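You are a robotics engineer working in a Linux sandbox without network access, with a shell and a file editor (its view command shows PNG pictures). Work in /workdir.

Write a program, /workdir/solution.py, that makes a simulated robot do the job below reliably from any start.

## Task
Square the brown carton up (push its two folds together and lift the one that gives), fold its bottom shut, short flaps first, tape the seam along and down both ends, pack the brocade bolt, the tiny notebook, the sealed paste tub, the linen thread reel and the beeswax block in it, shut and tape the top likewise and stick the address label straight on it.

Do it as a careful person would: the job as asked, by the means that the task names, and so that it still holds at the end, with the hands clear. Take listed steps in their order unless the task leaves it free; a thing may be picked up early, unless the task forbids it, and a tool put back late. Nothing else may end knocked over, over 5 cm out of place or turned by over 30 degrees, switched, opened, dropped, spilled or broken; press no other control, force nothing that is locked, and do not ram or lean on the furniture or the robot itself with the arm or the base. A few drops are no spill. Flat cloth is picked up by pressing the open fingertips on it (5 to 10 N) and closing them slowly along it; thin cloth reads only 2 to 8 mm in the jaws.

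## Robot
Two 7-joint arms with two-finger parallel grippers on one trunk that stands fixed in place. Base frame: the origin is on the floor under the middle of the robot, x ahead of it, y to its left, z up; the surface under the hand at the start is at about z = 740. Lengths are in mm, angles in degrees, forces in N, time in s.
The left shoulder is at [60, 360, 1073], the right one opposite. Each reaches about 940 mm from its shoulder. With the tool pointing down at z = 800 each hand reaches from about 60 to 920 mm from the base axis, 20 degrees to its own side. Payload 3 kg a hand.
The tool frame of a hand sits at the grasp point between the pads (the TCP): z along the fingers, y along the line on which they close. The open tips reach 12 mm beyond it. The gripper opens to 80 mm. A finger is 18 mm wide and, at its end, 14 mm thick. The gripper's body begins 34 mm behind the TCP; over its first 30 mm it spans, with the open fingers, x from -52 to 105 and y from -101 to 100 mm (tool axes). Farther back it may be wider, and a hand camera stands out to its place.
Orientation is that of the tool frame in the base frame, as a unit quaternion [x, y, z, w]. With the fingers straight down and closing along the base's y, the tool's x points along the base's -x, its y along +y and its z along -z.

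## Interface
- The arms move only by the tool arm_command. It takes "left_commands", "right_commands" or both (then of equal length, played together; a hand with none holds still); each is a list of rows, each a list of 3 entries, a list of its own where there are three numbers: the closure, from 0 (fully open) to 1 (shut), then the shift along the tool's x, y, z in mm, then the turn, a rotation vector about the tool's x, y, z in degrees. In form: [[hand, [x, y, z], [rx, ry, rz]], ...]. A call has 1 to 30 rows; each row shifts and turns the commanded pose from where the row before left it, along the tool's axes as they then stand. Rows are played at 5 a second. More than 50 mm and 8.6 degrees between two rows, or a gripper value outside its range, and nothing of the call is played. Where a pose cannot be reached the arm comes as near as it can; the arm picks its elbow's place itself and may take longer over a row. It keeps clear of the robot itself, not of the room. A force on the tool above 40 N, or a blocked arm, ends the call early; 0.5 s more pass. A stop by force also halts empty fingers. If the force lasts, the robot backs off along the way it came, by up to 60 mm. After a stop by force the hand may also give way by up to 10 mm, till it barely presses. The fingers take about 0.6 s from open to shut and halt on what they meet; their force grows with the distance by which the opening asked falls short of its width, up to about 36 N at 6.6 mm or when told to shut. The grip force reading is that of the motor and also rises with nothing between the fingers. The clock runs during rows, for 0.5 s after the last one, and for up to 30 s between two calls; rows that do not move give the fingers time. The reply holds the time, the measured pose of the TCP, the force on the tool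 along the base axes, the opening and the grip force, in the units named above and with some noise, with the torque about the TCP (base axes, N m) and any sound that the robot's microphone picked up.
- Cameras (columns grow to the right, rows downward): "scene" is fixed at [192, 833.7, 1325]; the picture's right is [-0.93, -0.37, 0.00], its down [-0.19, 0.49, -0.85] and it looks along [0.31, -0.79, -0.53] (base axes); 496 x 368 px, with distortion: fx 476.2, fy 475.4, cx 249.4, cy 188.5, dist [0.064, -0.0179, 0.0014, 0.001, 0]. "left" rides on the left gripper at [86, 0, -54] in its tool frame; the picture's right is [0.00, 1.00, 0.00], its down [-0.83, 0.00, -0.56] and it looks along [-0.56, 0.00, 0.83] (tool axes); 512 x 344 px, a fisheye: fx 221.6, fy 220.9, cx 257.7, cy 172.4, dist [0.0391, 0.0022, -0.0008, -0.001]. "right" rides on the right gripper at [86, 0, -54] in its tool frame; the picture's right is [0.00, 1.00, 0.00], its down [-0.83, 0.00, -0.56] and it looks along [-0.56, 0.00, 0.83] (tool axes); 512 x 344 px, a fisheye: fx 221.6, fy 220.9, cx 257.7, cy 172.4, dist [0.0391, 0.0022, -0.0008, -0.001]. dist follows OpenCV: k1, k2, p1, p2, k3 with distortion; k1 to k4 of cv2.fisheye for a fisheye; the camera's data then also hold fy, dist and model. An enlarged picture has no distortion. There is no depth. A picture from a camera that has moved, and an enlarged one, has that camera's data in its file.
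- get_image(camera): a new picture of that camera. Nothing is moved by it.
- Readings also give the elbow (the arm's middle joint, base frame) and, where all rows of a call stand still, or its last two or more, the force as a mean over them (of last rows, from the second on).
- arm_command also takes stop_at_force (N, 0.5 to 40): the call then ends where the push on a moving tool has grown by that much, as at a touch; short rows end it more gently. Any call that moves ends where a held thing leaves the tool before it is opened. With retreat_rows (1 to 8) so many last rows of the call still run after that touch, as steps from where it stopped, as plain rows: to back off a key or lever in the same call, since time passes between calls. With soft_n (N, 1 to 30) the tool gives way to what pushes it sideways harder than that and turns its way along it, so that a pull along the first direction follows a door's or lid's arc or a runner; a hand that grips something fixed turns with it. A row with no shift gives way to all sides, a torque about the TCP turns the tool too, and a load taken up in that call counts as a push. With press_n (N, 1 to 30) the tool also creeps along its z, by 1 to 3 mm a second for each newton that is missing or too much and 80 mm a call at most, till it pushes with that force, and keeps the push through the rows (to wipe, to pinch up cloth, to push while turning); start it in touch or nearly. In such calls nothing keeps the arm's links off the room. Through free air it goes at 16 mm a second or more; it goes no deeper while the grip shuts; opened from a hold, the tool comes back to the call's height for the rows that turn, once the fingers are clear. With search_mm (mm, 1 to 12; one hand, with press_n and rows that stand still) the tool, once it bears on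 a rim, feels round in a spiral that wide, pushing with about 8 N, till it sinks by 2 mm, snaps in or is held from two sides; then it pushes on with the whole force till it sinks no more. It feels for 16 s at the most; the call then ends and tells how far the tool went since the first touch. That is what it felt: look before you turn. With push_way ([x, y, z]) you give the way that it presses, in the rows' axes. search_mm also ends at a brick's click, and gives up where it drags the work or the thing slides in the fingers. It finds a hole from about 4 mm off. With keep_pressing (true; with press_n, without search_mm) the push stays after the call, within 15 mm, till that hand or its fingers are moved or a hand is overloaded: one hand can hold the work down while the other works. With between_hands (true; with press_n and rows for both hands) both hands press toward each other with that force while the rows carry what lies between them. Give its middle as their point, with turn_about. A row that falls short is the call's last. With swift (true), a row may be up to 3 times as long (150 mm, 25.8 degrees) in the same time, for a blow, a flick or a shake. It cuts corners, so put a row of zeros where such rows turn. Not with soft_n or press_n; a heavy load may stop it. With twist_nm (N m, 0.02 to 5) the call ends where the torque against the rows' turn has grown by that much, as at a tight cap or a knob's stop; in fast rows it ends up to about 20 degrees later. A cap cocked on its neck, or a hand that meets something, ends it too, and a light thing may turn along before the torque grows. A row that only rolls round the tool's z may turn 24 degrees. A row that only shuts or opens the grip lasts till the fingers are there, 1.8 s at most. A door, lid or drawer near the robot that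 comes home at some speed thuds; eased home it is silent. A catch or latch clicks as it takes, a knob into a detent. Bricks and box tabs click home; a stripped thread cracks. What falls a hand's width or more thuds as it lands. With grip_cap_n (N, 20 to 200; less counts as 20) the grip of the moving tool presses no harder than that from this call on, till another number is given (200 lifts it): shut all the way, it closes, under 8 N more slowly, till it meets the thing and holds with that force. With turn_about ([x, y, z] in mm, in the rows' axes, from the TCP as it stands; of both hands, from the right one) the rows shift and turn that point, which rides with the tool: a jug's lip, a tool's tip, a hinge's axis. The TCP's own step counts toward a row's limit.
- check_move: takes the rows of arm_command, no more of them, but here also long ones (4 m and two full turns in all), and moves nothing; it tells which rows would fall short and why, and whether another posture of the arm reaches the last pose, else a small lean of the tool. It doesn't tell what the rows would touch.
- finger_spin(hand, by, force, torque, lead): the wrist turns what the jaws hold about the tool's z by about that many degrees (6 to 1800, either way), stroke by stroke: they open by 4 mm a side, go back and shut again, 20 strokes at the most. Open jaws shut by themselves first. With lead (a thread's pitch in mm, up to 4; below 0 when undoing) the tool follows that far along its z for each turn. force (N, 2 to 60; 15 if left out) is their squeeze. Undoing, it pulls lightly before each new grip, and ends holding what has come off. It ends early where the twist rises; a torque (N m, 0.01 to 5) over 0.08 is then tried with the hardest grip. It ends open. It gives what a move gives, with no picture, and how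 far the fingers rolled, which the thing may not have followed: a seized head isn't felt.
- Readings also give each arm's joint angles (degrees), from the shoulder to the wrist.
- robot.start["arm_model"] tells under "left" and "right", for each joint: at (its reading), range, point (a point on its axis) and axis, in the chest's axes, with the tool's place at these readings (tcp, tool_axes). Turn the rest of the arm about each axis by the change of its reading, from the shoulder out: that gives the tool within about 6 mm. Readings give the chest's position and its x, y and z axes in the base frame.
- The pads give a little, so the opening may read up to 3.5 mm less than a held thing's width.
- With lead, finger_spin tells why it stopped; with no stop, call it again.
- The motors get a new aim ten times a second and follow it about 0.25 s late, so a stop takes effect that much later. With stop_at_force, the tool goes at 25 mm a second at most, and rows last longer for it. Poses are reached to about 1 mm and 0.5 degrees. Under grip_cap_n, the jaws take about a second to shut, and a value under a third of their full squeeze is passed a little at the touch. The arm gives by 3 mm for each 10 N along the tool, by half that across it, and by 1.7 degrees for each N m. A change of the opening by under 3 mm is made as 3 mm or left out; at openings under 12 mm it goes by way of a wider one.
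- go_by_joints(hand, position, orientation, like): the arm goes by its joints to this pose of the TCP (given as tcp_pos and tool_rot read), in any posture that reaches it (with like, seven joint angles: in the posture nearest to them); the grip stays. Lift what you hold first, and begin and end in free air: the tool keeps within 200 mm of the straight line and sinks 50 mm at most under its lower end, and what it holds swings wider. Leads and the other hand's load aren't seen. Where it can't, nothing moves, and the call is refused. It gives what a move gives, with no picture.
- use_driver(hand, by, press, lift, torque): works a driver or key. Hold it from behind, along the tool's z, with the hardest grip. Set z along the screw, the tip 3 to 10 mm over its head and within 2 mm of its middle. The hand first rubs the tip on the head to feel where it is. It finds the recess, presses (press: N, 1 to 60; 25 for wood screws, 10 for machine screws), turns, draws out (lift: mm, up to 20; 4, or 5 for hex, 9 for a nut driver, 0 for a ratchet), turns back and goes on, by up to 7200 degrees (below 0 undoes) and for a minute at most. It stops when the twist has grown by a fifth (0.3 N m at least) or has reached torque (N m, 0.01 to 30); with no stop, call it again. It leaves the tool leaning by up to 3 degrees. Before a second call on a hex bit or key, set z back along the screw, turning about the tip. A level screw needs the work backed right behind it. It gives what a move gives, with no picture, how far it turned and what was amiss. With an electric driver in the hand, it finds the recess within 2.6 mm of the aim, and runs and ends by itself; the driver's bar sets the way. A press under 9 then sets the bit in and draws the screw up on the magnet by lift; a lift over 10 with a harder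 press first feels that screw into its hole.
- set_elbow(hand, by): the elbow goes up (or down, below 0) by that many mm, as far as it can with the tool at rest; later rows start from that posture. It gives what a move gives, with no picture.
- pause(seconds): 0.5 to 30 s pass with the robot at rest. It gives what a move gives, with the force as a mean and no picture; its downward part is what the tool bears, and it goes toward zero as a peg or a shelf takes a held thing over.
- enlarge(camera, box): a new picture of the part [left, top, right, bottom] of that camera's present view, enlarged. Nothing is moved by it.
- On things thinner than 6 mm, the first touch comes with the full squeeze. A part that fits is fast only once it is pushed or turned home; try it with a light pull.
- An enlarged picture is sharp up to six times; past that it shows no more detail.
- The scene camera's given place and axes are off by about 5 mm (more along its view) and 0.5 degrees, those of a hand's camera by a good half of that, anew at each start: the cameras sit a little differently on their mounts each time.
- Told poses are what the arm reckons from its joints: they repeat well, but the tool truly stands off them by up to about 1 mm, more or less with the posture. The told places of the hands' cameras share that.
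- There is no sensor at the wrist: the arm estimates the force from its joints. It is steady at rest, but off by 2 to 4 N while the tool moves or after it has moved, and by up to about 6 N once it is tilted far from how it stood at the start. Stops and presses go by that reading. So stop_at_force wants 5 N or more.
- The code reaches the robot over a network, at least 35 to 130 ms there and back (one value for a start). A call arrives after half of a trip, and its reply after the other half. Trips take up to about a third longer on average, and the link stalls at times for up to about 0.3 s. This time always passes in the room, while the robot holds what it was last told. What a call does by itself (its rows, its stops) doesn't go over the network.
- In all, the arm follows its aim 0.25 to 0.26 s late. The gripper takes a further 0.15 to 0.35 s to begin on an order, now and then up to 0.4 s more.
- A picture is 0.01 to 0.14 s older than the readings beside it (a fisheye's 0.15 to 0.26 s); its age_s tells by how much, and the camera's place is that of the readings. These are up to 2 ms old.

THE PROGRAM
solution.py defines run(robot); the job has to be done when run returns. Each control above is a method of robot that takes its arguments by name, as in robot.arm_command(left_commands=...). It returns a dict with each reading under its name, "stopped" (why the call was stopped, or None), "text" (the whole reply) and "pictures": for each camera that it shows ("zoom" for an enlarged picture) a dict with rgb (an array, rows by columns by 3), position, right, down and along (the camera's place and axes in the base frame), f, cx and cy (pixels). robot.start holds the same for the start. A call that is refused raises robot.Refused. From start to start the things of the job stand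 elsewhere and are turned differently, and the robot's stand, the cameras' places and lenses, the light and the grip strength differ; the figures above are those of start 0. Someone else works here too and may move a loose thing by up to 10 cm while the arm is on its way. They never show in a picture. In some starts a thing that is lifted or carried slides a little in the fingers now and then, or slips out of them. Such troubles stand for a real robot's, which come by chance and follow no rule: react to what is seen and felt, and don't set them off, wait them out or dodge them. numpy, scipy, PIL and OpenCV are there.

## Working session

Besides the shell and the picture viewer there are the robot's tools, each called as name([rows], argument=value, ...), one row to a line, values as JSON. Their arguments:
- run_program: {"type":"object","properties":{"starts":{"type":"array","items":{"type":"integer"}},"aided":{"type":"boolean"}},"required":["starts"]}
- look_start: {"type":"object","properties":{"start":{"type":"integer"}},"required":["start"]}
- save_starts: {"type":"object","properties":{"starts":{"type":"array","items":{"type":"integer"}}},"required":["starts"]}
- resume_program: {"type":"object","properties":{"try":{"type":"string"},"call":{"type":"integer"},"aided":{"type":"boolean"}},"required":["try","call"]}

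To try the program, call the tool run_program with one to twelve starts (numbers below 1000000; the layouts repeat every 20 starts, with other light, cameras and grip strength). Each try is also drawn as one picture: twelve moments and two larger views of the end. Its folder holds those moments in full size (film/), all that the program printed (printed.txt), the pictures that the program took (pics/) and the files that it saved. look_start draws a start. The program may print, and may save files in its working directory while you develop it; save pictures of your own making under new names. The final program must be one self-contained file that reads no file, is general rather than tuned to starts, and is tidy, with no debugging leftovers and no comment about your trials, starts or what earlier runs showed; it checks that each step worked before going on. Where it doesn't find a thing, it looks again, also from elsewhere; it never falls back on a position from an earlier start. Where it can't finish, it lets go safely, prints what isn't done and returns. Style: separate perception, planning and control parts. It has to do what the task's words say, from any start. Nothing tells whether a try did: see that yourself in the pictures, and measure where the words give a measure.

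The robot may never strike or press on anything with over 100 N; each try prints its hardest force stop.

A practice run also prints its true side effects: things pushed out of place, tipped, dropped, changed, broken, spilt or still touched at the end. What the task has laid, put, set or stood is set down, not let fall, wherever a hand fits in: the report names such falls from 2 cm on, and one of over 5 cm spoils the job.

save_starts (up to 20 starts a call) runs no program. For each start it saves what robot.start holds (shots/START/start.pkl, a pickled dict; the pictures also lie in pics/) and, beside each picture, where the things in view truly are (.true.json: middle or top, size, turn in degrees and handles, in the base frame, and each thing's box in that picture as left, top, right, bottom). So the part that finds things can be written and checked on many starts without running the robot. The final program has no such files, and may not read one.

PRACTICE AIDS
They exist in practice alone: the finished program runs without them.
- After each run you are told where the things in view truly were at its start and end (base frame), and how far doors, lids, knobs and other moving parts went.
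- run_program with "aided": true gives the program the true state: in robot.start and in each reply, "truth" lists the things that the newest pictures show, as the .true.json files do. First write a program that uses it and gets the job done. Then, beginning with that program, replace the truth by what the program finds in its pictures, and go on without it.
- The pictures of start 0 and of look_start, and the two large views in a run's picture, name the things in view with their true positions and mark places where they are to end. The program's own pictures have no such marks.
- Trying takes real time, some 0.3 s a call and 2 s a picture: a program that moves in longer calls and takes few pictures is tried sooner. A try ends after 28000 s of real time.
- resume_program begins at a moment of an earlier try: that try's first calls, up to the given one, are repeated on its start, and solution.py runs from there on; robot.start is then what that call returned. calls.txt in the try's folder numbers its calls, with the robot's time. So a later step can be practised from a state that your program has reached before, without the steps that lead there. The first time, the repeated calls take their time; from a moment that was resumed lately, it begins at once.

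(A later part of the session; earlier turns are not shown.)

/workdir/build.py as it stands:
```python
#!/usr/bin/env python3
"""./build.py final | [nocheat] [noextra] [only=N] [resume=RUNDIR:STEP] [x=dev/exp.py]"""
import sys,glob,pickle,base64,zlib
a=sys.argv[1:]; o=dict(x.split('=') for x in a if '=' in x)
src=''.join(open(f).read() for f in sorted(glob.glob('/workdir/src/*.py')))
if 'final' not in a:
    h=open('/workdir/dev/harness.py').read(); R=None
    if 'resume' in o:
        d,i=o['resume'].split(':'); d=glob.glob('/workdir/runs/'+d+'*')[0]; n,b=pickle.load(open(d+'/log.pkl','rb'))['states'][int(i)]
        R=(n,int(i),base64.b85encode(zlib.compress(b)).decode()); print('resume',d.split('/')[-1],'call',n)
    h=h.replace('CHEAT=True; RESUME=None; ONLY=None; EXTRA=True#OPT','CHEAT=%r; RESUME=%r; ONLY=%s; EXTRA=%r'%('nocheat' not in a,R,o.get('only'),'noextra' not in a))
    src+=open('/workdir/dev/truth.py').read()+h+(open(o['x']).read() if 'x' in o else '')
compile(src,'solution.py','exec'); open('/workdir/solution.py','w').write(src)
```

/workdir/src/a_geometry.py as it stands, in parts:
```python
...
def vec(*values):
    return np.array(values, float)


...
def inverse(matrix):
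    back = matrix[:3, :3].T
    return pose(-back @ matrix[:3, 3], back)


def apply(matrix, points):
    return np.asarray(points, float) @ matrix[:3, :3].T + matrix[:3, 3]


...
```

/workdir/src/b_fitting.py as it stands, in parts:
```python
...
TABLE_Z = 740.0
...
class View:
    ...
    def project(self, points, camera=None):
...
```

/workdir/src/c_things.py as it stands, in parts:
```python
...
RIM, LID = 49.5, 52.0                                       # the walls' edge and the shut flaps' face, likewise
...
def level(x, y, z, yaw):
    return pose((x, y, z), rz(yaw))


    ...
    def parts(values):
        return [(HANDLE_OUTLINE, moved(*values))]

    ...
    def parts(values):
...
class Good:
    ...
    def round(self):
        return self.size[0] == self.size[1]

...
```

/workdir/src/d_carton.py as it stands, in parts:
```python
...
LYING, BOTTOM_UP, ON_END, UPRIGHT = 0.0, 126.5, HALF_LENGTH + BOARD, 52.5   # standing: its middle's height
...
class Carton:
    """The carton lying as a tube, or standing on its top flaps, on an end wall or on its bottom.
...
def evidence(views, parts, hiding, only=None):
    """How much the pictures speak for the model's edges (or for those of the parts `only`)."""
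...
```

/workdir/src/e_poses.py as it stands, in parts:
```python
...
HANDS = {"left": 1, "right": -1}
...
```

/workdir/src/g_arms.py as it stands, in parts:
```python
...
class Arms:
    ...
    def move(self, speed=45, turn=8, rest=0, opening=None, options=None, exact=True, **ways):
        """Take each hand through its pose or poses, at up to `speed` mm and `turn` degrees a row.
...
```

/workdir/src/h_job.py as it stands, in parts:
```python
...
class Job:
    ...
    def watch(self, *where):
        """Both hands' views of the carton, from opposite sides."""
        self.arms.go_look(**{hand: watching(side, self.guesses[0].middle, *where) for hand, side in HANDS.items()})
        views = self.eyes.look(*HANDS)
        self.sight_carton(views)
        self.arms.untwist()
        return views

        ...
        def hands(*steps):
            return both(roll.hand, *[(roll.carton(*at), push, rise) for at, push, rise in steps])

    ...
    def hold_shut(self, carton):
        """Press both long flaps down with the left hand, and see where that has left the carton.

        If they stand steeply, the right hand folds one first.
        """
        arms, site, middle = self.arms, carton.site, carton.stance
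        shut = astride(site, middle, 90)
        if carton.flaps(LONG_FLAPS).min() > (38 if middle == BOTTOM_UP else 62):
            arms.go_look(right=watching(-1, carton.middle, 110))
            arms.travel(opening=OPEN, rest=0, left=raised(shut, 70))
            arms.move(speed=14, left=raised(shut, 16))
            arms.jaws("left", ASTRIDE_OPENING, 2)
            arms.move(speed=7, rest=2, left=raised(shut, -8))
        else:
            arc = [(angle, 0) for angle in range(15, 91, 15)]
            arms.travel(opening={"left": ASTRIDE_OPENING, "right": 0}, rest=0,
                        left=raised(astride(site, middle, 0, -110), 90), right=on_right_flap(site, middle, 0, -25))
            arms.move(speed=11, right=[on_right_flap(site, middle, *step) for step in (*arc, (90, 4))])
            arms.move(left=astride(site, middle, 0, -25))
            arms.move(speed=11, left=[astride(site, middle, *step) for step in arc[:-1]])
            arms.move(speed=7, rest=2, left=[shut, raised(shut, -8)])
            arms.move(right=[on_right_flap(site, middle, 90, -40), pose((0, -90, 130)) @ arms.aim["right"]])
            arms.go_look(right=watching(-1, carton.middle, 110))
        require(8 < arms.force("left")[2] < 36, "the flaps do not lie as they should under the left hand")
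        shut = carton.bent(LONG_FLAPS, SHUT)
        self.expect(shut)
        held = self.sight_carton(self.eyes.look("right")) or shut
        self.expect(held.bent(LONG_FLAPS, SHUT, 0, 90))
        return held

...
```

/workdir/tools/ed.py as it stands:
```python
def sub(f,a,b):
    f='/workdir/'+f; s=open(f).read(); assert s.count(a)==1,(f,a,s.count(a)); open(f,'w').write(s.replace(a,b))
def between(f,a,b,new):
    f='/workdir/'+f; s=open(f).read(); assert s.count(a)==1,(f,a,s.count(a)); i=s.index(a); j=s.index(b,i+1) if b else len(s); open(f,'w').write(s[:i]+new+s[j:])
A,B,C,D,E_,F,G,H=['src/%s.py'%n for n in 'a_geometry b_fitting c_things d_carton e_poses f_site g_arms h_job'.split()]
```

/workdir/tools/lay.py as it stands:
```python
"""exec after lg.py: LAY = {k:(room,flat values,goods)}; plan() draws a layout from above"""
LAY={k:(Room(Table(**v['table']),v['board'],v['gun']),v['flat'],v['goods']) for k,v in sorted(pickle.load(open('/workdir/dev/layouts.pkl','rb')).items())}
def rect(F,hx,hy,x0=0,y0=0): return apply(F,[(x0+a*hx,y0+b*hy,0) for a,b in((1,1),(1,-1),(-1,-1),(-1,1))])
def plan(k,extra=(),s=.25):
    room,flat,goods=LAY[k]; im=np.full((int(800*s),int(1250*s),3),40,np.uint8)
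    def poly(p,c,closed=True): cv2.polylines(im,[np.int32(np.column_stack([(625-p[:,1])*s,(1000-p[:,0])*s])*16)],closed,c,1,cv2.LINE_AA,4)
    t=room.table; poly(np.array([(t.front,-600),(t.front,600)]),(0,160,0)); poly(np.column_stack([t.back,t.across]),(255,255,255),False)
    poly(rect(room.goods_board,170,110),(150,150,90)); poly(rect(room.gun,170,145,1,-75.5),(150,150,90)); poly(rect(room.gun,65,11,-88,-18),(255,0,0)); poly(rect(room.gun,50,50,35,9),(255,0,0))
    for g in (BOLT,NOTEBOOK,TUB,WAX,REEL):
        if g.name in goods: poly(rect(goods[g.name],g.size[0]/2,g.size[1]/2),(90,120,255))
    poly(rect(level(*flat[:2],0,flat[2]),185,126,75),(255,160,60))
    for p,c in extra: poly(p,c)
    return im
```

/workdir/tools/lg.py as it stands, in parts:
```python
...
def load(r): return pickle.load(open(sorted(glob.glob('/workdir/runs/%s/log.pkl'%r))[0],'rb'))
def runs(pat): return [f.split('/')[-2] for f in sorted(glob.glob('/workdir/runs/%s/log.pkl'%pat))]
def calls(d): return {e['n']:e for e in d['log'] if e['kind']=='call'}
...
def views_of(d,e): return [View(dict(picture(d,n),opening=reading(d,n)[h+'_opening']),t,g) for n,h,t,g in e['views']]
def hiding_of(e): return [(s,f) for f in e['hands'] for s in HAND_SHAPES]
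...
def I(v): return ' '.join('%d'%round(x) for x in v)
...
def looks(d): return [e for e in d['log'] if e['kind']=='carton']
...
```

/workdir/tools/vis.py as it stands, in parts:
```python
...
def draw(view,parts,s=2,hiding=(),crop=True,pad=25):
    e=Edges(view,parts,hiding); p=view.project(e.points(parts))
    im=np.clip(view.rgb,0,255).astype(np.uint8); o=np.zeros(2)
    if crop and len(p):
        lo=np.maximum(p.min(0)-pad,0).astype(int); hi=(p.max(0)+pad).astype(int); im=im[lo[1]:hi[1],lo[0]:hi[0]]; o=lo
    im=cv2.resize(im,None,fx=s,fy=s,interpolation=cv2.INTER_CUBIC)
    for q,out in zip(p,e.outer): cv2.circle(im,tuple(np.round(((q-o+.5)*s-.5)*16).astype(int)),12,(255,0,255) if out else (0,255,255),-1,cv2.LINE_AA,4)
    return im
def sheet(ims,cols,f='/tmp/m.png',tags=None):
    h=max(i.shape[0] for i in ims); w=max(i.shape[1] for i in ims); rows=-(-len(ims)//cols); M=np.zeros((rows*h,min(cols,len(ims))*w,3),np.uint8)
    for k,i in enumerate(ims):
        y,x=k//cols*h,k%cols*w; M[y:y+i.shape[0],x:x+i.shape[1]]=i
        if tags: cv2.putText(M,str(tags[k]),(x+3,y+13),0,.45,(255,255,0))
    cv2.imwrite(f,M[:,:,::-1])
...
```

```bash
cd /workdir && grep -n "def crease_long_flaps" -A 22 src/h_job.py; cat > /tmp/t1.py <<'E'
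exec(open('/workdir/tools/lg.py').read())
for r in runs('06[23]*'):
    d=load(r); c=calls(d)
    for st in (4,14):
        if st not in d['states'] or st+1 not in d['states']: continue
        a,b=d['states'][st][0],d['states'][st+1][0]
        L=[e for e in looks(d) if e['n']<=b][-1]; tv=L['true'][1]['values']; S=level(*tv[:2],TABLE_Z,tv[2]); top=L['true'][1]['stance']+LID
        o=''
        for n in range(a+1,b+1):
            e=c[n]
            if e['name']=='arm_command' and len(e['rows'])==2:
                p=[apply(inverse(S),e['r'][h+'_tcp_pos']) for h in HANDS]
                if abs(p[0][0])<10 and p[0][1]<50 and p[0][2]<top+30:
                    T={t['name']:t for t in e['truth']}
                    o+=' #%d y%.0f z%.0f F%s|%s %s'%(n,p[0][1],p[0][2]-top,I(e['r']['left_force'][1:]),I(e['r']['right_force'][1:]),[round(t['now']) for k,t in T.items() if 'now' in t and ('front' in k or 'back' in k) and ('top' if st==14 else 'bottom') in k])
        print(r[4:],st,o,'rest',I(tv[[4,6]]))
E
python3 /tmp/t1.py
```

```text
277:    def crease_long_flaps(self):
278-        """Bend both long flaps in at once, raising them first if they are spread. They spring half way back."""
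279-        arms = self.arms
280-        carton = self.carton()
281-        hands = partial(both, lambda side, *step: creasing(side, carton.site, carton.stance, *step))
282-        edges = partial(both, lambda side, *step: at_long_flap_edge(side, carton.site, carton.stance, *step))
283-        outward = min(90, -carton.flaps(LONG_FLAPS).min())
284-        self.expect(carton.bent(LONG_FLAPS, 50 if outward < 20 else 25, -95, 90))
285-        if outward < 20:
286-            arms.travel(opening=OPEN, rest=0, **hands((-max(0, outward), -18)))
287-        else:
288-            arms.travel(opening=OPEN, rest=0, **edges((outward, -20)))
289-            arms.move(speed=12, **edges((outward, -1), *[(angle, 0) for angle in np.linspace(outward, 0, 10)[1:]]))
290-        arms.move(speed=10, **hands(*[(angle, 0) for angle in range(15, 91, 15)], (90, 6)))
291-        arms.call("pause", seconds=4)
292-        arms.move(speed=25, **hands((70, 0), (45, -8), (20, -25), (0, -50)))
293-        require(self.carton().flaps(LONG_FLAPS).min() > 8, "a long flap did not take its fold")
294-
295-    def hold_shut(self, carton):
296-        """Press both long flaps down with the left hand, and see where that has left the carton.
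297-
298-        If they stand steeply, the right hand folds one first.
299-        """
start13 4  #59 y34 z15 F5 16|-3 10 [91, 91] rest 52 52
start13 14  #210 y31 z15 F5 17|-3 13 [90, 90] rest 28 27
start16 4  #81 y34 z15 F6 17|-5 10 [90, 90] rest 52 52
start16 14  #227 y31 z15 F7 15|-5 12 [90, 90] rest 28 28
start2 4  #59 y32 z15 F4 18|-5 15 [90, 90] rest 51 52
start4 4  #69 y33 z15 F3 15|-4 14 [90, 90] rest 52 52
start4 14  #228 y33 z15 F3 15|-2 14 [90, 90] rest 28 28
start5 4  #68 y34 z15 F4 17|-5 17 [90, 90] rest 52 52
start6 4  #68 y32 z15 F4 19|-3 13 [90, 90] rest 52 52
start9 4  #69 y33 z15 F4 11|-1 12 [90, 90] rest 52 52
start10 4  #90 y33 z15 F6 17|-5 13 [90, 90] rest 51 52
start10 14  #232 y31 z15 F3 17|-3 15 [90, 90] rest 28 27
start15 4  #77 y33 z14 F5 17|-4 12 [90, 90] rest 52 52
start16 4  #81 y32 z15 F6 15|-6 10 [90, 90] rest 52 52
start16 14  #227 y32 z14 F4 15|-5 12 [90, 90] rest 27 28
start17 4  #80 y32 z15 F4 15|-5 12 [91, 90] rest 52 52
start17 14  #223 y32 z16 F4 20|-6 16 [90, 90] rest 28 28
start18 4  #59 y32 z15 F2 17|-4 13 [90, 90] rest 52 52
start18 14  #223 y31 z14 F0 19|-3 13 [90, 90] rest 28 28
start19 4  #68 y33 z15 F4 15|-4 12 [90, 90] rest 52 52
start19 14  #211 y30 z16 F-2 4|-1 1 [90, 86] #219 y31 z14 F2 19|-3 13 [90, 90] rest 28 30
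start2 4  #59 y33 z14 F4 19|-4 14 [90, 90] rest 52 52
start2 14  #203 y31 z15 F3 18|-3 14 [90, 90] rest 27 28
start5 4  #68 y33 z15 F5 15|-4 14 [90, 90] rest 52 51
start5 14  #209 y31 z15 F2 16|-5 17 [90, 90] rest 27 28
start6 4  #68 y33 z15 F5 17|-5 14 [90, 90] rest 52 52
start6 14  #214 y27 z16 F0 5|0 4 [88, 89] #223 y31 z15 F5 21|-5 19 [90, 90] rest 28 30
start9 4  #69 y33 z15 F4 11|-3 12 [90, 90] rest 52 52
```

```bash
cd /workdir && cat > /tmp/t1.py <<'E'
exec(open('/workdir/tools/ed.py').read())
sub(H,'''        arms.move(speed=10, **hands(*[(angle, 0) for angle in range(15, 91, 15)], (90, 6)))
''','''        arms.move(speed=10, **hands(*[(angle, 0) for angle in range(15, 76, 15)]))
        arms.move(speed=4, **hands((90, 0), (90, 4)))
''')
E
python3 /tmp/t1.py; cat src/b_fitting.py | sed -n 1,352p
```

```text
# =============================================================================
# Perception: pictures, solid shapes, and fitting the one to the other
# =============================================================================

TABLE_Z = 740.0
TABLE_GREEN = vec(0.98, 1.11, 0.91)     # the table top's colour at unit brightness


class View:
    """A picture together with the camera that took it."""

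    def __init__(self, picture, trim=None, gains=None):
        given = np.column_stack([picture["right"], picture["down"], picture["along"]])
        self.told = pose(picture["position"], Rotation.from_matrix(given).as_matrix())
        self.pose = self.told if trim is None else self.told @ trim
        self.focal = vec(picture["f"], picture.get("fy", picture["f"]))
        self.centre = vec(picture["cx"], picture["cy"])
        self.fisheye = picture["dist"] if picture.get("model") == "fisheye" else None
        self.between_fingers = picture.get("opening", 0) / 215
        self.rgb = np.asarray(picture["rgb"], np.float32)
        if gains is not None:
            self.rgb = self.rgb * np.float32(gains)
        self.smooth = cv2.GaussianBlur(self.rgb, (0, 0), 0.6)

    def project(self, points, camera=None):
        local = apply(inverse(self.pose if camera is None else camera), points)
        if self.fisheye is None:
            return local[..., :2] / np.maximum(local[..., 2:], 1.0) * self.focal + self.centre
        radius = np.hypot(local[..., 0], local[..., 1]) + 1e-9
        angle = np.arctan2(radius, local[..., 2])
        k, square = self.fisheye, angle * angle
        bent = angle * (1 + square * (k[0] + square * (k[1] + square * (k[2] + square * k[3]))))
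        return local[..., :2] * (bent / radius)[..., None] * self.focal + self.centre

    def shows(self, pixels):
        """Whether these pixels lie in the picture and clear of the camera's own hand."""
        rows, columns = self.rgb.shape[:2]
        u, v = pixels[..., 0], pixels[..., 1]
        inside = (u > 3) & (u < columns - 4) & (v > 3) & (v < rows - 4)
        if self.fisheye is None:
            return inside
        a, b = np.moveaxis((pixels - self.centre) / self.focal, -1, 0)
        return inside & (np.hypot(a, b) < 1.1) & (b < np.where(np.abs(a) < self.between_fingers, 0.62, 0.26))

    def showing(self, feature):
        """This view with a feature of its colours, from 0 to 1, in place of the colours."""
        view = copy.copy(self)
        view.smooth = np.dstack([np.float32(100 * feature(self.smooth))] * 3)
        return view

    def evened(self, point, pixel=1.3, brightness=95):
        """This view with pixels at least that many mm wide at the point, and the light there made even."""
        view, scale = copy.copy(self), min(1, norm(point - self.pose[:3, 3]) / self.focal[0] / pixel)
        view.focal, view.centre = self.focal * scale, (self.centre + 0.5) * scale - 0.5
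        rgb = cv2.resize(self.rgb, None, fx=scale, fy=scale, interpolation=cv2.INTER_AREA)
        light = cv2.medianBlur(np.uint8(np.clip(rgb.mean(-1), 10, 255)), 91)
        view.rgb = rgb * brightness / cv2.GaussianBlur(np.float32(light), (0, 0), 10)[..., None]
        view.smooth = cv2.GaussianBlur(view.rgb, (0, 0), 0.6)
        return view

    def colours(self, pixels):
        """Colours at an array of pixels with two leading dimensions."""
        return cv2.remap(self.smooth, np.float32(pixels), None, cv2.INTER_LINEAR,
                         borderMode=cv2.BORDER_REPLICATE)


def brownness(rgb):
    """About 0.02 on the table, 0.15 on the boards and 0.22 on the carton, in light and in shade."""
    return (rgb[..., 0] - rgb[..., 2]) / (rgb.sum(-1) + 12)


def greenness(rgb):
    return (rgb[..., 1] - rgb[..., 0]) / (rgb.sum(-1) + 12)


def likeness(rgb, green, brown, green_spread, brown_spread):
    """From 0 to 1: how near the colours are to this greenness and brownness."""
    return np.exp(-((greenness(rgb) - green) / green_spread) ** 2 - ((brownness(rgb) - brown) / brown_spread) ** 2)


def step_strength(before, after):
    """How strongly two colours differ, whatever the light; hue counts more than brightness."""
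    change = (after - before) / ((after + before).mean(-1, keepdims=True) / 2 + 25)
    bright = change.mean(-1, keepdims=True)
    return np.sqrt(bright[..., 0] ** 2 + 3 * ((change - bright) ** 2).sum(-1))


class Prism:
    """A convex solid: a counter-clockwise outline, drawn out along z."""

    def __init__(self, outline, bottom, top, spacing=8.0):
        outline = np.asarray(outline, float)
        side = np.roll(outline, -1, 0) - outline
        outward = unit(np.column_stack([side[:, 1], -side[:, 0]]))
        count = len(outline)
        self.normals = np.vstack([np.column_stack([outward, np.zeros(count)]), [[0, 0, -1], [0, 0, 1]]])
        self.offsets = np.concatenate([(outward * outline).sum(1), [-bottom, top]])
        points, tangents, faces = [], [], []
        for i in range(count):
            here, there = outline[i], outline[(i + 1) % count]
            for start, end, pair in ((vec(*here, bottom), vec(*there, bottom), (i, count)),
                                     (vec(*here, top), vec(*there, top), (i, count + 1)),
                                     (vec(*here, bottom), vec(*here, top), (i, (i - 1) % count))):
                length = norm(end - start)
                steps = round(length / spacing) if length < 4 else max(1, round(length / spacing))
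                for k in range(steps):
                    points.append(start + (end - start) * (k + 0.5) / steps)
                    tangents.append((end - start) / length)
                    faces.append(pair)
        self.points, self.tangents, self.faces = np.array(points), np.array(tangents), np.array(faces)
        self.sharp = (self.normals[self.faces[:, 0]] * self.normals[self.faces[:, 1]]).sum(1) < 0.6

    def edges_seen(self, eye):
        """Which edge points lie on the outline or on a sharp edge that faces the eye."""
        front = (self.normals @ eye > self.offsets)[self.faces]
        return (front[:, 0] != front[:, 1]) | (front[:, 0] & self.sharp)

    def cast(self, eye, rays):
        """Distance to the solid along each ray (inf for a miss) and the normal met there."""
        slope = rays @ self.normals.T
        reach = (self.offsets - self.normals @ eye) / np.where(np.abs(slope) < 1e-9, 1e-9, slope)
        enter = np.where(slope < -1e-9, reach, -np.inf)
        leave = np.where(slope < -1e-9, np.inf, reach).min(1)
        first = enter.max(1)
        return np.where((first < leave) & (first > 0), first, np.inf), self.normals[enter.argmax(1)]


@lru_cache(maxsize=None)
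def block(x0, x1, y0, y1, z0, z1, spacing=8.0):
    return Prism([(x0, y0), (x1, y0), (x1, y1), (x0, y1)], z0, z1, spacing)


@lru_cache(maxsize=None)
def drum(radius, z0, z1, spacing=8.0):
    angles = np.linspace(0, 2 * np.pi, 32, endpoint=False)
    return Prism(np.column_stack([np.cos(angles), np.sin(angles)]) * radius * 1.003, z0, z1, spacing)


def cast(parts, eye, targets):
    """Distance and surface normal where the rays from the eye to the targets first meet a part."""
    rays = unit(targets - eye)
    nearest, normal = np.full(len(rays), np.inf), np.zeros_like(rays)
    for shape, frame in parts:
        distance, local = shape.cast(apply(inverse(frame), eye), rays @ frame[:3, :3])
        nearer = distance < nearest
        nearest[nearer], normal[nearer] = distance[nearer], local[nearer] @ frame[:3, :3].T
    return nearest, normal


class Edges:
    """The points on a model's edges that a view should show. A model is a list of (shape, frame)."""

    def __init__(self, view, parts, hiding=()):
        self.view = view
        eye = view.pose[:3, 3]
        seen = [shape.edges_seen(apply(inverse(frame), eye)) for shape, frame in parts]
        self.part = np.concatenate([np.full(mask.sum(), i) for i, mask in enumerate(seen)])
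        self.local = np.vstack([shape.points[mask] for (shape, _), mask in zip(parts, seen)])
        tangent = np.vstack([shape.tangents[mask] @ frame[:3, :3].T
                             for (shape, frame), mask in zip(parts, seen)])
        points = self.points(parts)
        distance = np.linalg.norm(points - eye, axis=1)
        across = np.cross(tangent, unit(points - eye))
        steep = np.linalg.norm(across, axis=1) > 0.25
        across = unit(across) * (distance / view.focal[0])[:, None]
        probes = np.vstack([points + across * pixels for pixels in (-3, -0.3, 0.3, 3)])
        depth, normal = cast(parts, eye, probes)
        depth, normal = depth.reshape(4, -1), normal.reshape(4, -1, 3)
        hit = np.isfinite(depth)
        depth = np.minimum(depth, 1e4)

        def differ(i, j, step):
            return ((normal[i] * normal[j]).sum(1) < 0.9) | (np.abs(depth[i] - depth[j]) > step)

        outer = (hit[0] == hit[1]) & (hit[2] == hit[3]) & (hit[1] != hit[2])
        inner = hit.all(0) & differ(1, 2, 8) & differ(0, 3, 40)
        unhidden = np.minimum(depth[1], depth[2]) > distance - 3
        if hiding:
            unhidden &= cast(hiding, eye, points)[0] > distance - 3
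        pixels = view.project(points)
        keep = (outer | inner) & steep & unhidden & view.shows(pixels)
        across = np.where(hit[2][:, None], -across, across)
        along = unit(view.project(points + tangent) - pixels)
        sideways = np.column_stack([-along[:, 1], along[:, 0]])
        sideways *= np.sign(((view.project(points + across) - pixels) * sideways).sum(1))[:, None]
        self.part, self.local, self.outer = self.part[keep], self.local[keep], outer[keep]
        self.outward = sideways[keep]

    def points(self, parts):
        frames = np.array([frame for _, frame in parts])[self.part]
        return np.einsum("nij,nj->ni", frames[:, :3, :3], self.local) + frames[:, :3, 3]

    def search(self, pixels, reach, brown=False):
        """Offset (px, outward) and strength of the picture's nearest clear edge at each point."""
        if not len(pixels):
            return np.zeros(0), np.zeros(0)
        along = self.outward[:, None, ::-1] * vec(-1, 1)

        def colours_at(offsets):
            line = pixels[:, None] + self.outward[:, None] * offsets[..., None]
            return sum(self.view.colours(line + along * k) for k in (-1.5, 0, 1.5)) / 3

        steps = np.arange(-reach - 1.5, reach + 1.6, 0.5)
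        colour = colours_at(steps)
        strength = step_strength(colour[:, :-4], colour[:, 4:])
        if brown:
            fall = brownness(colour[:, :-4]) - brownness(colour[:, 4:])
            strength = np.where(self.outer[:, None], strength * np.clip(0.3 + fall / 0.06, 0, 1), strength)
        low, mid, high = strength[:, :-2], strength[:, 1:-1], strength[:, 2:]
        offsets = steps[3:-3]
        merit = np.where((mid >= low) & (mid > high), np.minimum(mid, 0.6) ** 0.7, 0)
        merit = merit * np.exp(-0.7 * (offsets / reach) ** 2)
        best = np.arange(len(pixels)), merit.argmax(1)
        near = offsets[best[1]][:, None] + np.arange(-2.5, 2.6, 0.5)
        colour = colours_at(near)
        change = unit(colour[:, -2:].mean(1) - colour[:, :2].mean(1))[:, None]
        slope = np.maximum((np.diff(colour, axis=1) * change).sum(-1), 0) ** 2 + 1e-6
        return (slope * (near[:, 1:] - 0.25)).sum(1) / slope.sum(1), np.where(merit[best] > 0, mid[best], 0)


@dataclass
class Fit:
    values: np.ndarray
    support: float      # share of the model's outline that the pictures bear out
    count: int          # number of outline points in view


def fit(views, model, start, spread, reaches=(7, 5, 3, 2, 2), hiding=(), brown=False, cameras=None):
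    """Move the model's values from `start` until its edges lie on those of the pictures.

    `model(values)` gives the parts, `spread` says how far each value is expected to be off, and
    `cameras(values)`, if given, yields a camera pose for each view, so that those are fitted too.
    """
    start, spread = np.asarray(start, float), np.asarray(spread, float)
    values, free = start.copy(), np.flatnonzero(spread > 0)
    support, count = 0.0, 0

    def pixels_of(edges, trial):
        parts = model(trial)
        poses = cameras(trial) if cameras else [None] * len(edges)
        return [e.view.project(e.points(parts), camera) for e, camera in zip(edges, poses)]

    for reach in reaches:
        parts = model(values)
        edges = [Edges(view, parts, hiding) for view in views]
        pixels = pixels_of(edges, values)
        found = [e.search(p, reach, brown) for e, p in zip(edges, pixels)]
        offset, strength = (np.concatenate(column) for column in zip(*found))
        outer = np.concatenate([e.outer for e in edges])
        if outer.sum() < 8:
            return Fit(values, 0.0, int(outer.sum()))
        outward, flat = np.vstack([e.outward for e in edges]), np.vstack(pixels)
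        slopes = np.zeros((len(offset), len(free)))
        for column, i in enumerate(free):
            trial = values.copy()
            trial[i] += 0.05
            slopes[:, column] = ((np.vstack(pixels_of(edges, trial)) - flat) * outward).sum(1) / 0.05
        trust = np.clip((strength - 0.03) / 0.15, 0, 1) * np.where(outer, 1.0, 0.35)
        stiffness, step = 4.0 / spread[free] ** 2, np.zeros(len(free))
        for scale in np.geomspace(reach, max(0.5, reach / 4), 6):
            weight = trust / (1 + ((offset - slopes @ step) / scale) ** 2) ** 2
            step = np.linalg.solve(slopes.T @ (slopes * weight[:, None]) + np.diag(stiffness),
                                   slopes.T @ (weight * offset) + stiffness * (start - values)[free])
        values[free] += step
        borne_out = (np.abs(offset - slopes @ step) < 1.0) & (strength > 0.08)
        support, count = float(borne_out[outer].mean()), int(outer.sum())
    return Fit(values, support, count)


class TopView:
    """A level plane seen straight from above, each cell from the view that shows it best."""

    def __init__(self, views, height, middle=(650, 0), reach=(480, 720), cell=3.0):
        self.cell, self.corner = cell, vec(*middle[:2]) - reach
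        x, y = np.meshgrid(*(self.corner[i] + np.arange(0, 2 * reach[i], cell) for i in (0, 1)), indexing="ij")
        self.points = np.stack([x, y, np.full_like(x, height)], -1)
        self.rgb, best = np.zeros(self.points.shape, np.float32), np.zeros(x.shape)
        for view in views:
            pixels = view.project(self.points)
            away = view.pose[:3, 3] - self.points
            detail = view.shows(pixels) * away[..., 2] * view.focal[0] ** 2 / np.linalg.norm(away, axis=-1) ** 3
            better = detail > best
            self.rgb[better], best[better] = view.colours(pixels)[better], detail[better]
        self.seen = best > 0

    def morph(self, layer, operation, radius):
        size = 2 * round(radius / self.cell) + 1
        return cv2.morphologyEx(np.float32(layer), operation, cv2.getStructuringElement(cv2.MORPH_ELLIPSE, (size, size)))

    def edge_directions(self):
        """The clearness of the edge at each cell, times the cosine and sine of twice its direction."""
        light = cv2.GaussianBlur(self.rgb.mean(-1), (0, 0), 2)[..., None] + 25
        whole = cv2.erode(np.uint8(self.seen), np.ones((3, 3), np.uint8))[..., None]
        dx, dy = (2 * np.gradient(self.rgb, axis=i) / light * whole for i in (0, 1))
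        dx, dy = (2 * d - 1.5 * d.mean(-1, keepdims=True) for d in (dx, dy))
        cosine, sine = (dx * dx - dy * dy).sum(-1), 2 * (dx * dy).sum(-1)
        scale = np.hypot(cosine, sine) + 0.01
        return np.float32(cosine / scale), np.float32(sine / scale)

    def scan(self, feature, outline, radius, yaws, band=9.0, count=1):
        """The (x, y, yaw, score) at which a shape fits best, from 0 to about 1.

        Half of the score is for `feature` being higher inside the outline than around it, half for
        edges along it. `outline(x, y)` is the signed distance from the shape, within `radius` of its origin.
        """
        cells = math.ceil((radius + band) / self.cell)
        x, y = np.mgrid[-cells:cells + 1, -cells:cells + 1] * self.cell
        seen = np.float32(self.seen)
        known = np.float32(feature) * seen
        cosine, sine = self.edge_directions()

        def correlate(layer, kernel):
            return cv2.filter2D(layer, -1, np.float32(kernel), borderType=cv2.BORDER_CONSTANT)

        def mean(region):
            share = correlate(seen, region / region.sum())
            return np.where(share > 0.6, correlate(known, region / region.sum()) / np.maximum(share, 0.6), np.nan)

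        scores = []
        for yaw in yaws:
            distance = outline(x * cosd(yaw) + y * sind(yaw), y * cosd(yaw) - x * sind(yaw))
            contrast = mean((distance < 0) & (distance > -2 * band)) - mean((distance > 0) & (distance < band))
            rim = np.clip(1 - np.abs(distance) / (1.2 * self.cell), 0, 1)
            twice = 2 * np.arctan2(*np.gradient(distance)[::-1])
            edges = (correlate(cosine, rim * np.cos(twice)) + correlate(sine, rim * np.sin(twice))) / rim.sum()
            scores.append((contrast + edges) / 2)
        scores = np.nan_to_num(np.array(scores), nan=-1.0)
        best, found = scores.max(0), []
        for _ in range(count):
            i, j = np.unravel_index(best.argmax(), best.shape)
            found.append((*self.points[i, j, :2], yaws[scores[:, i, j].argmax()], float(best[i, j])))
            best[np.linalg.norm(self.points - self.points[i, j], axis=-1) < min(radius, 40)] = -1.0
        return found


def oblong(half_x, half_y, x0=0.0, y0=0.0):
    return lambda x, y: np.maximum(np.abs(x - x0) - half_x, np.abs(y - y0) - half_y)


def disc(radius, x0=0.0, y0=0.0):
    return lambda x, y: np.hypot(x - x0, y - y0) - radius


def colour_gains(view):
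    """Factors for red, green and blue that give the table its usual colour and a brightness of 100."""
    top = TopView([view], TABLE_Z, cell=6.0)
    colours = top.rgb[top.seen]
    green = greenness(colours)
    table = np.median(colours[green > np.percentile(green, 92) - 0.025], 0)
    return 100 * TABLE_GREEN / table
```

```bash
cd /workdir && cat > /tmp/t1.py <<'E'
exec(open('/workdir/tools/lg.py').read())
ims=[]
for r,n in (('063_start9',74),('063_start18',64)):
    d=load(r); e=[e for e in looks(d) if e['n']==n][0]
    vs=views_of(d,e); got=Carton(**e['got']); tr=Carton(**e['true'][1]); print(I(got.values),I(tr.values),e['support'],I(e['guesses'][0]['values']))
    for place in (4,6):
        o=[]
        for a in range(20,70,5):
            v=tr.values.copy(); v[place]=a; o.append(evidence(vs,tr.parts(v),hiding_of(e),[3*(place-4)+1]))
        print(place,I(o))
    for v in vs:
        u=v.project(tr.middle+vec(0,0,60)).astype(int); im=draw(v,got.parts(got.values),s=2) if 0 else None
        ims.append(cv2.resize(np.uint8(np.clip(v.rgb[max(0,u[1]-100):u[1]+100,u[0]-130:u[0]+130],0,255)),(520,400),interpolation=cv2.INTER_CUBIC))
sheet(ims,2)
E
python3 /tmp/t1.py; grep -n "^def draw" -A 12 tools/vis.py
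```

```text
607 49 -13 88 29 103 30 103 607 49 -13 88 52 96 52 97 0.5615141955835962 607 48 -13 88 50 103 50 103
4 -18 5 48 35 31 21 29 40 23 21
6 -20 4 48 39 37 23 29 44 24 11
488 82 -3 88 27 104 53 102 489 83 -3 88 52 93 52 92 0.7430167597765364 489 82 -2 88 50 104 50 102
4 -17 3 50 46 32 24 36 49 24 -1
6 -18 -6 37 44 36 36 40 61 27 -17
4:def draw(view,parts,s=2,hiding=(),crop=True,pad=25):
5-    e=Edges(view,parts,hiding); p=view.project(e.points(parts))
6-    im=np.clip(view.rgb,0,255).astype(np.uint8); o=np.zeros(2)
7-    if crop and len(p):
8-        lo=np.maximum(p.min(0)-pad,0).astype(int); hi=(p.max(0)+pad).astype(int); im=im[lo[1]:hi[1],lo[0]:hi[0]]; o=lo
9-    im=cv2.resize(im,None,fx=s,fy=s,interpolation=cv2.INTER_CUBIC)
10-    for q,out in zip(p,e.outer): cv2.circle(im,tuple(np.round(((q-o+.5)*s-.5)*16).astype(int)),12,(255,0,255) if out else (0,255,255),-1,cv2.LINE_AA,4)
11-    return im
12-def sheet(ims,cols,f='/tmp/m.png',tags=None):
13-    h=max(i.shape[0] for i in ims); w=max(i.shape[1] for i in ims); rows=-(-len(ims)//cols); M=np.zeros((rows*h,min(cols,len(ims))*w,3),np.uint8)
14-    for k,i in enumerate(ims):
15-        y,x=k//cols*h,k%cols*w; M[y:y+i.shape[0],x:x+i.shape[1]]=i
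16-        if tags: cv2.putText(M,str(tags[k]),(x+3,y+13),0,.45,(255,255,0))
```

View /tmp/m.png

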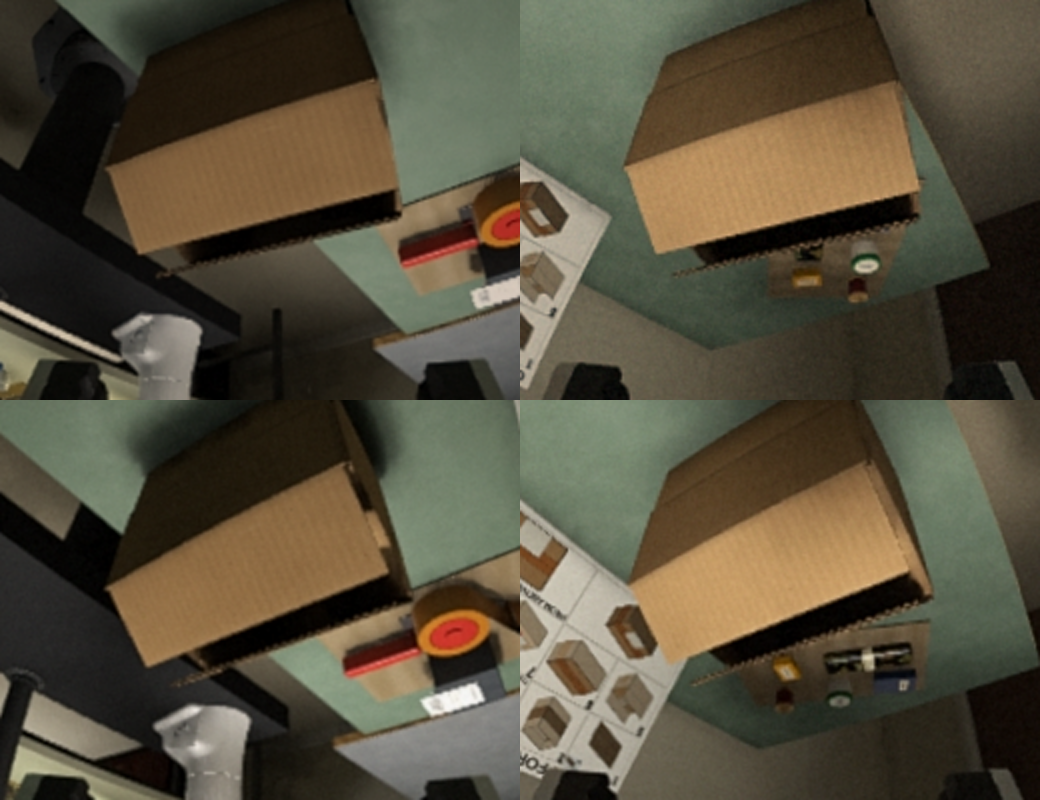

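```bash
cd /workdir && cat > /tmp/t1.py <<'E'
exec(open('/workdir/tools/ed.py').read())
sub(H,'(38 if middle == BOTTOM_UP else 62)','(20 if middle == BOTTOM_UP else 62)')
E
python3 /tmp/t1.py; python3 tools/dry20.py 2>&1 | tail -22; ./build.py nocheat
```

```text
0: 
1: 
2: [2 hull -1 r 539 -50 882] 
3: 
4: [7 hull -1 l 548 99 817] 
5: 
6: 
7: 
8: 
9: [5 reach 20 r 680 -289 1045] [7 hull -3 l 664 146 817] [15 reach 19 r 682 -289 1030] 
10: 
11: 
12: [7 hull -1 l 476 155 817] 
13: 
14: 
15: 
16: 
17: 
18: 
19: 
```

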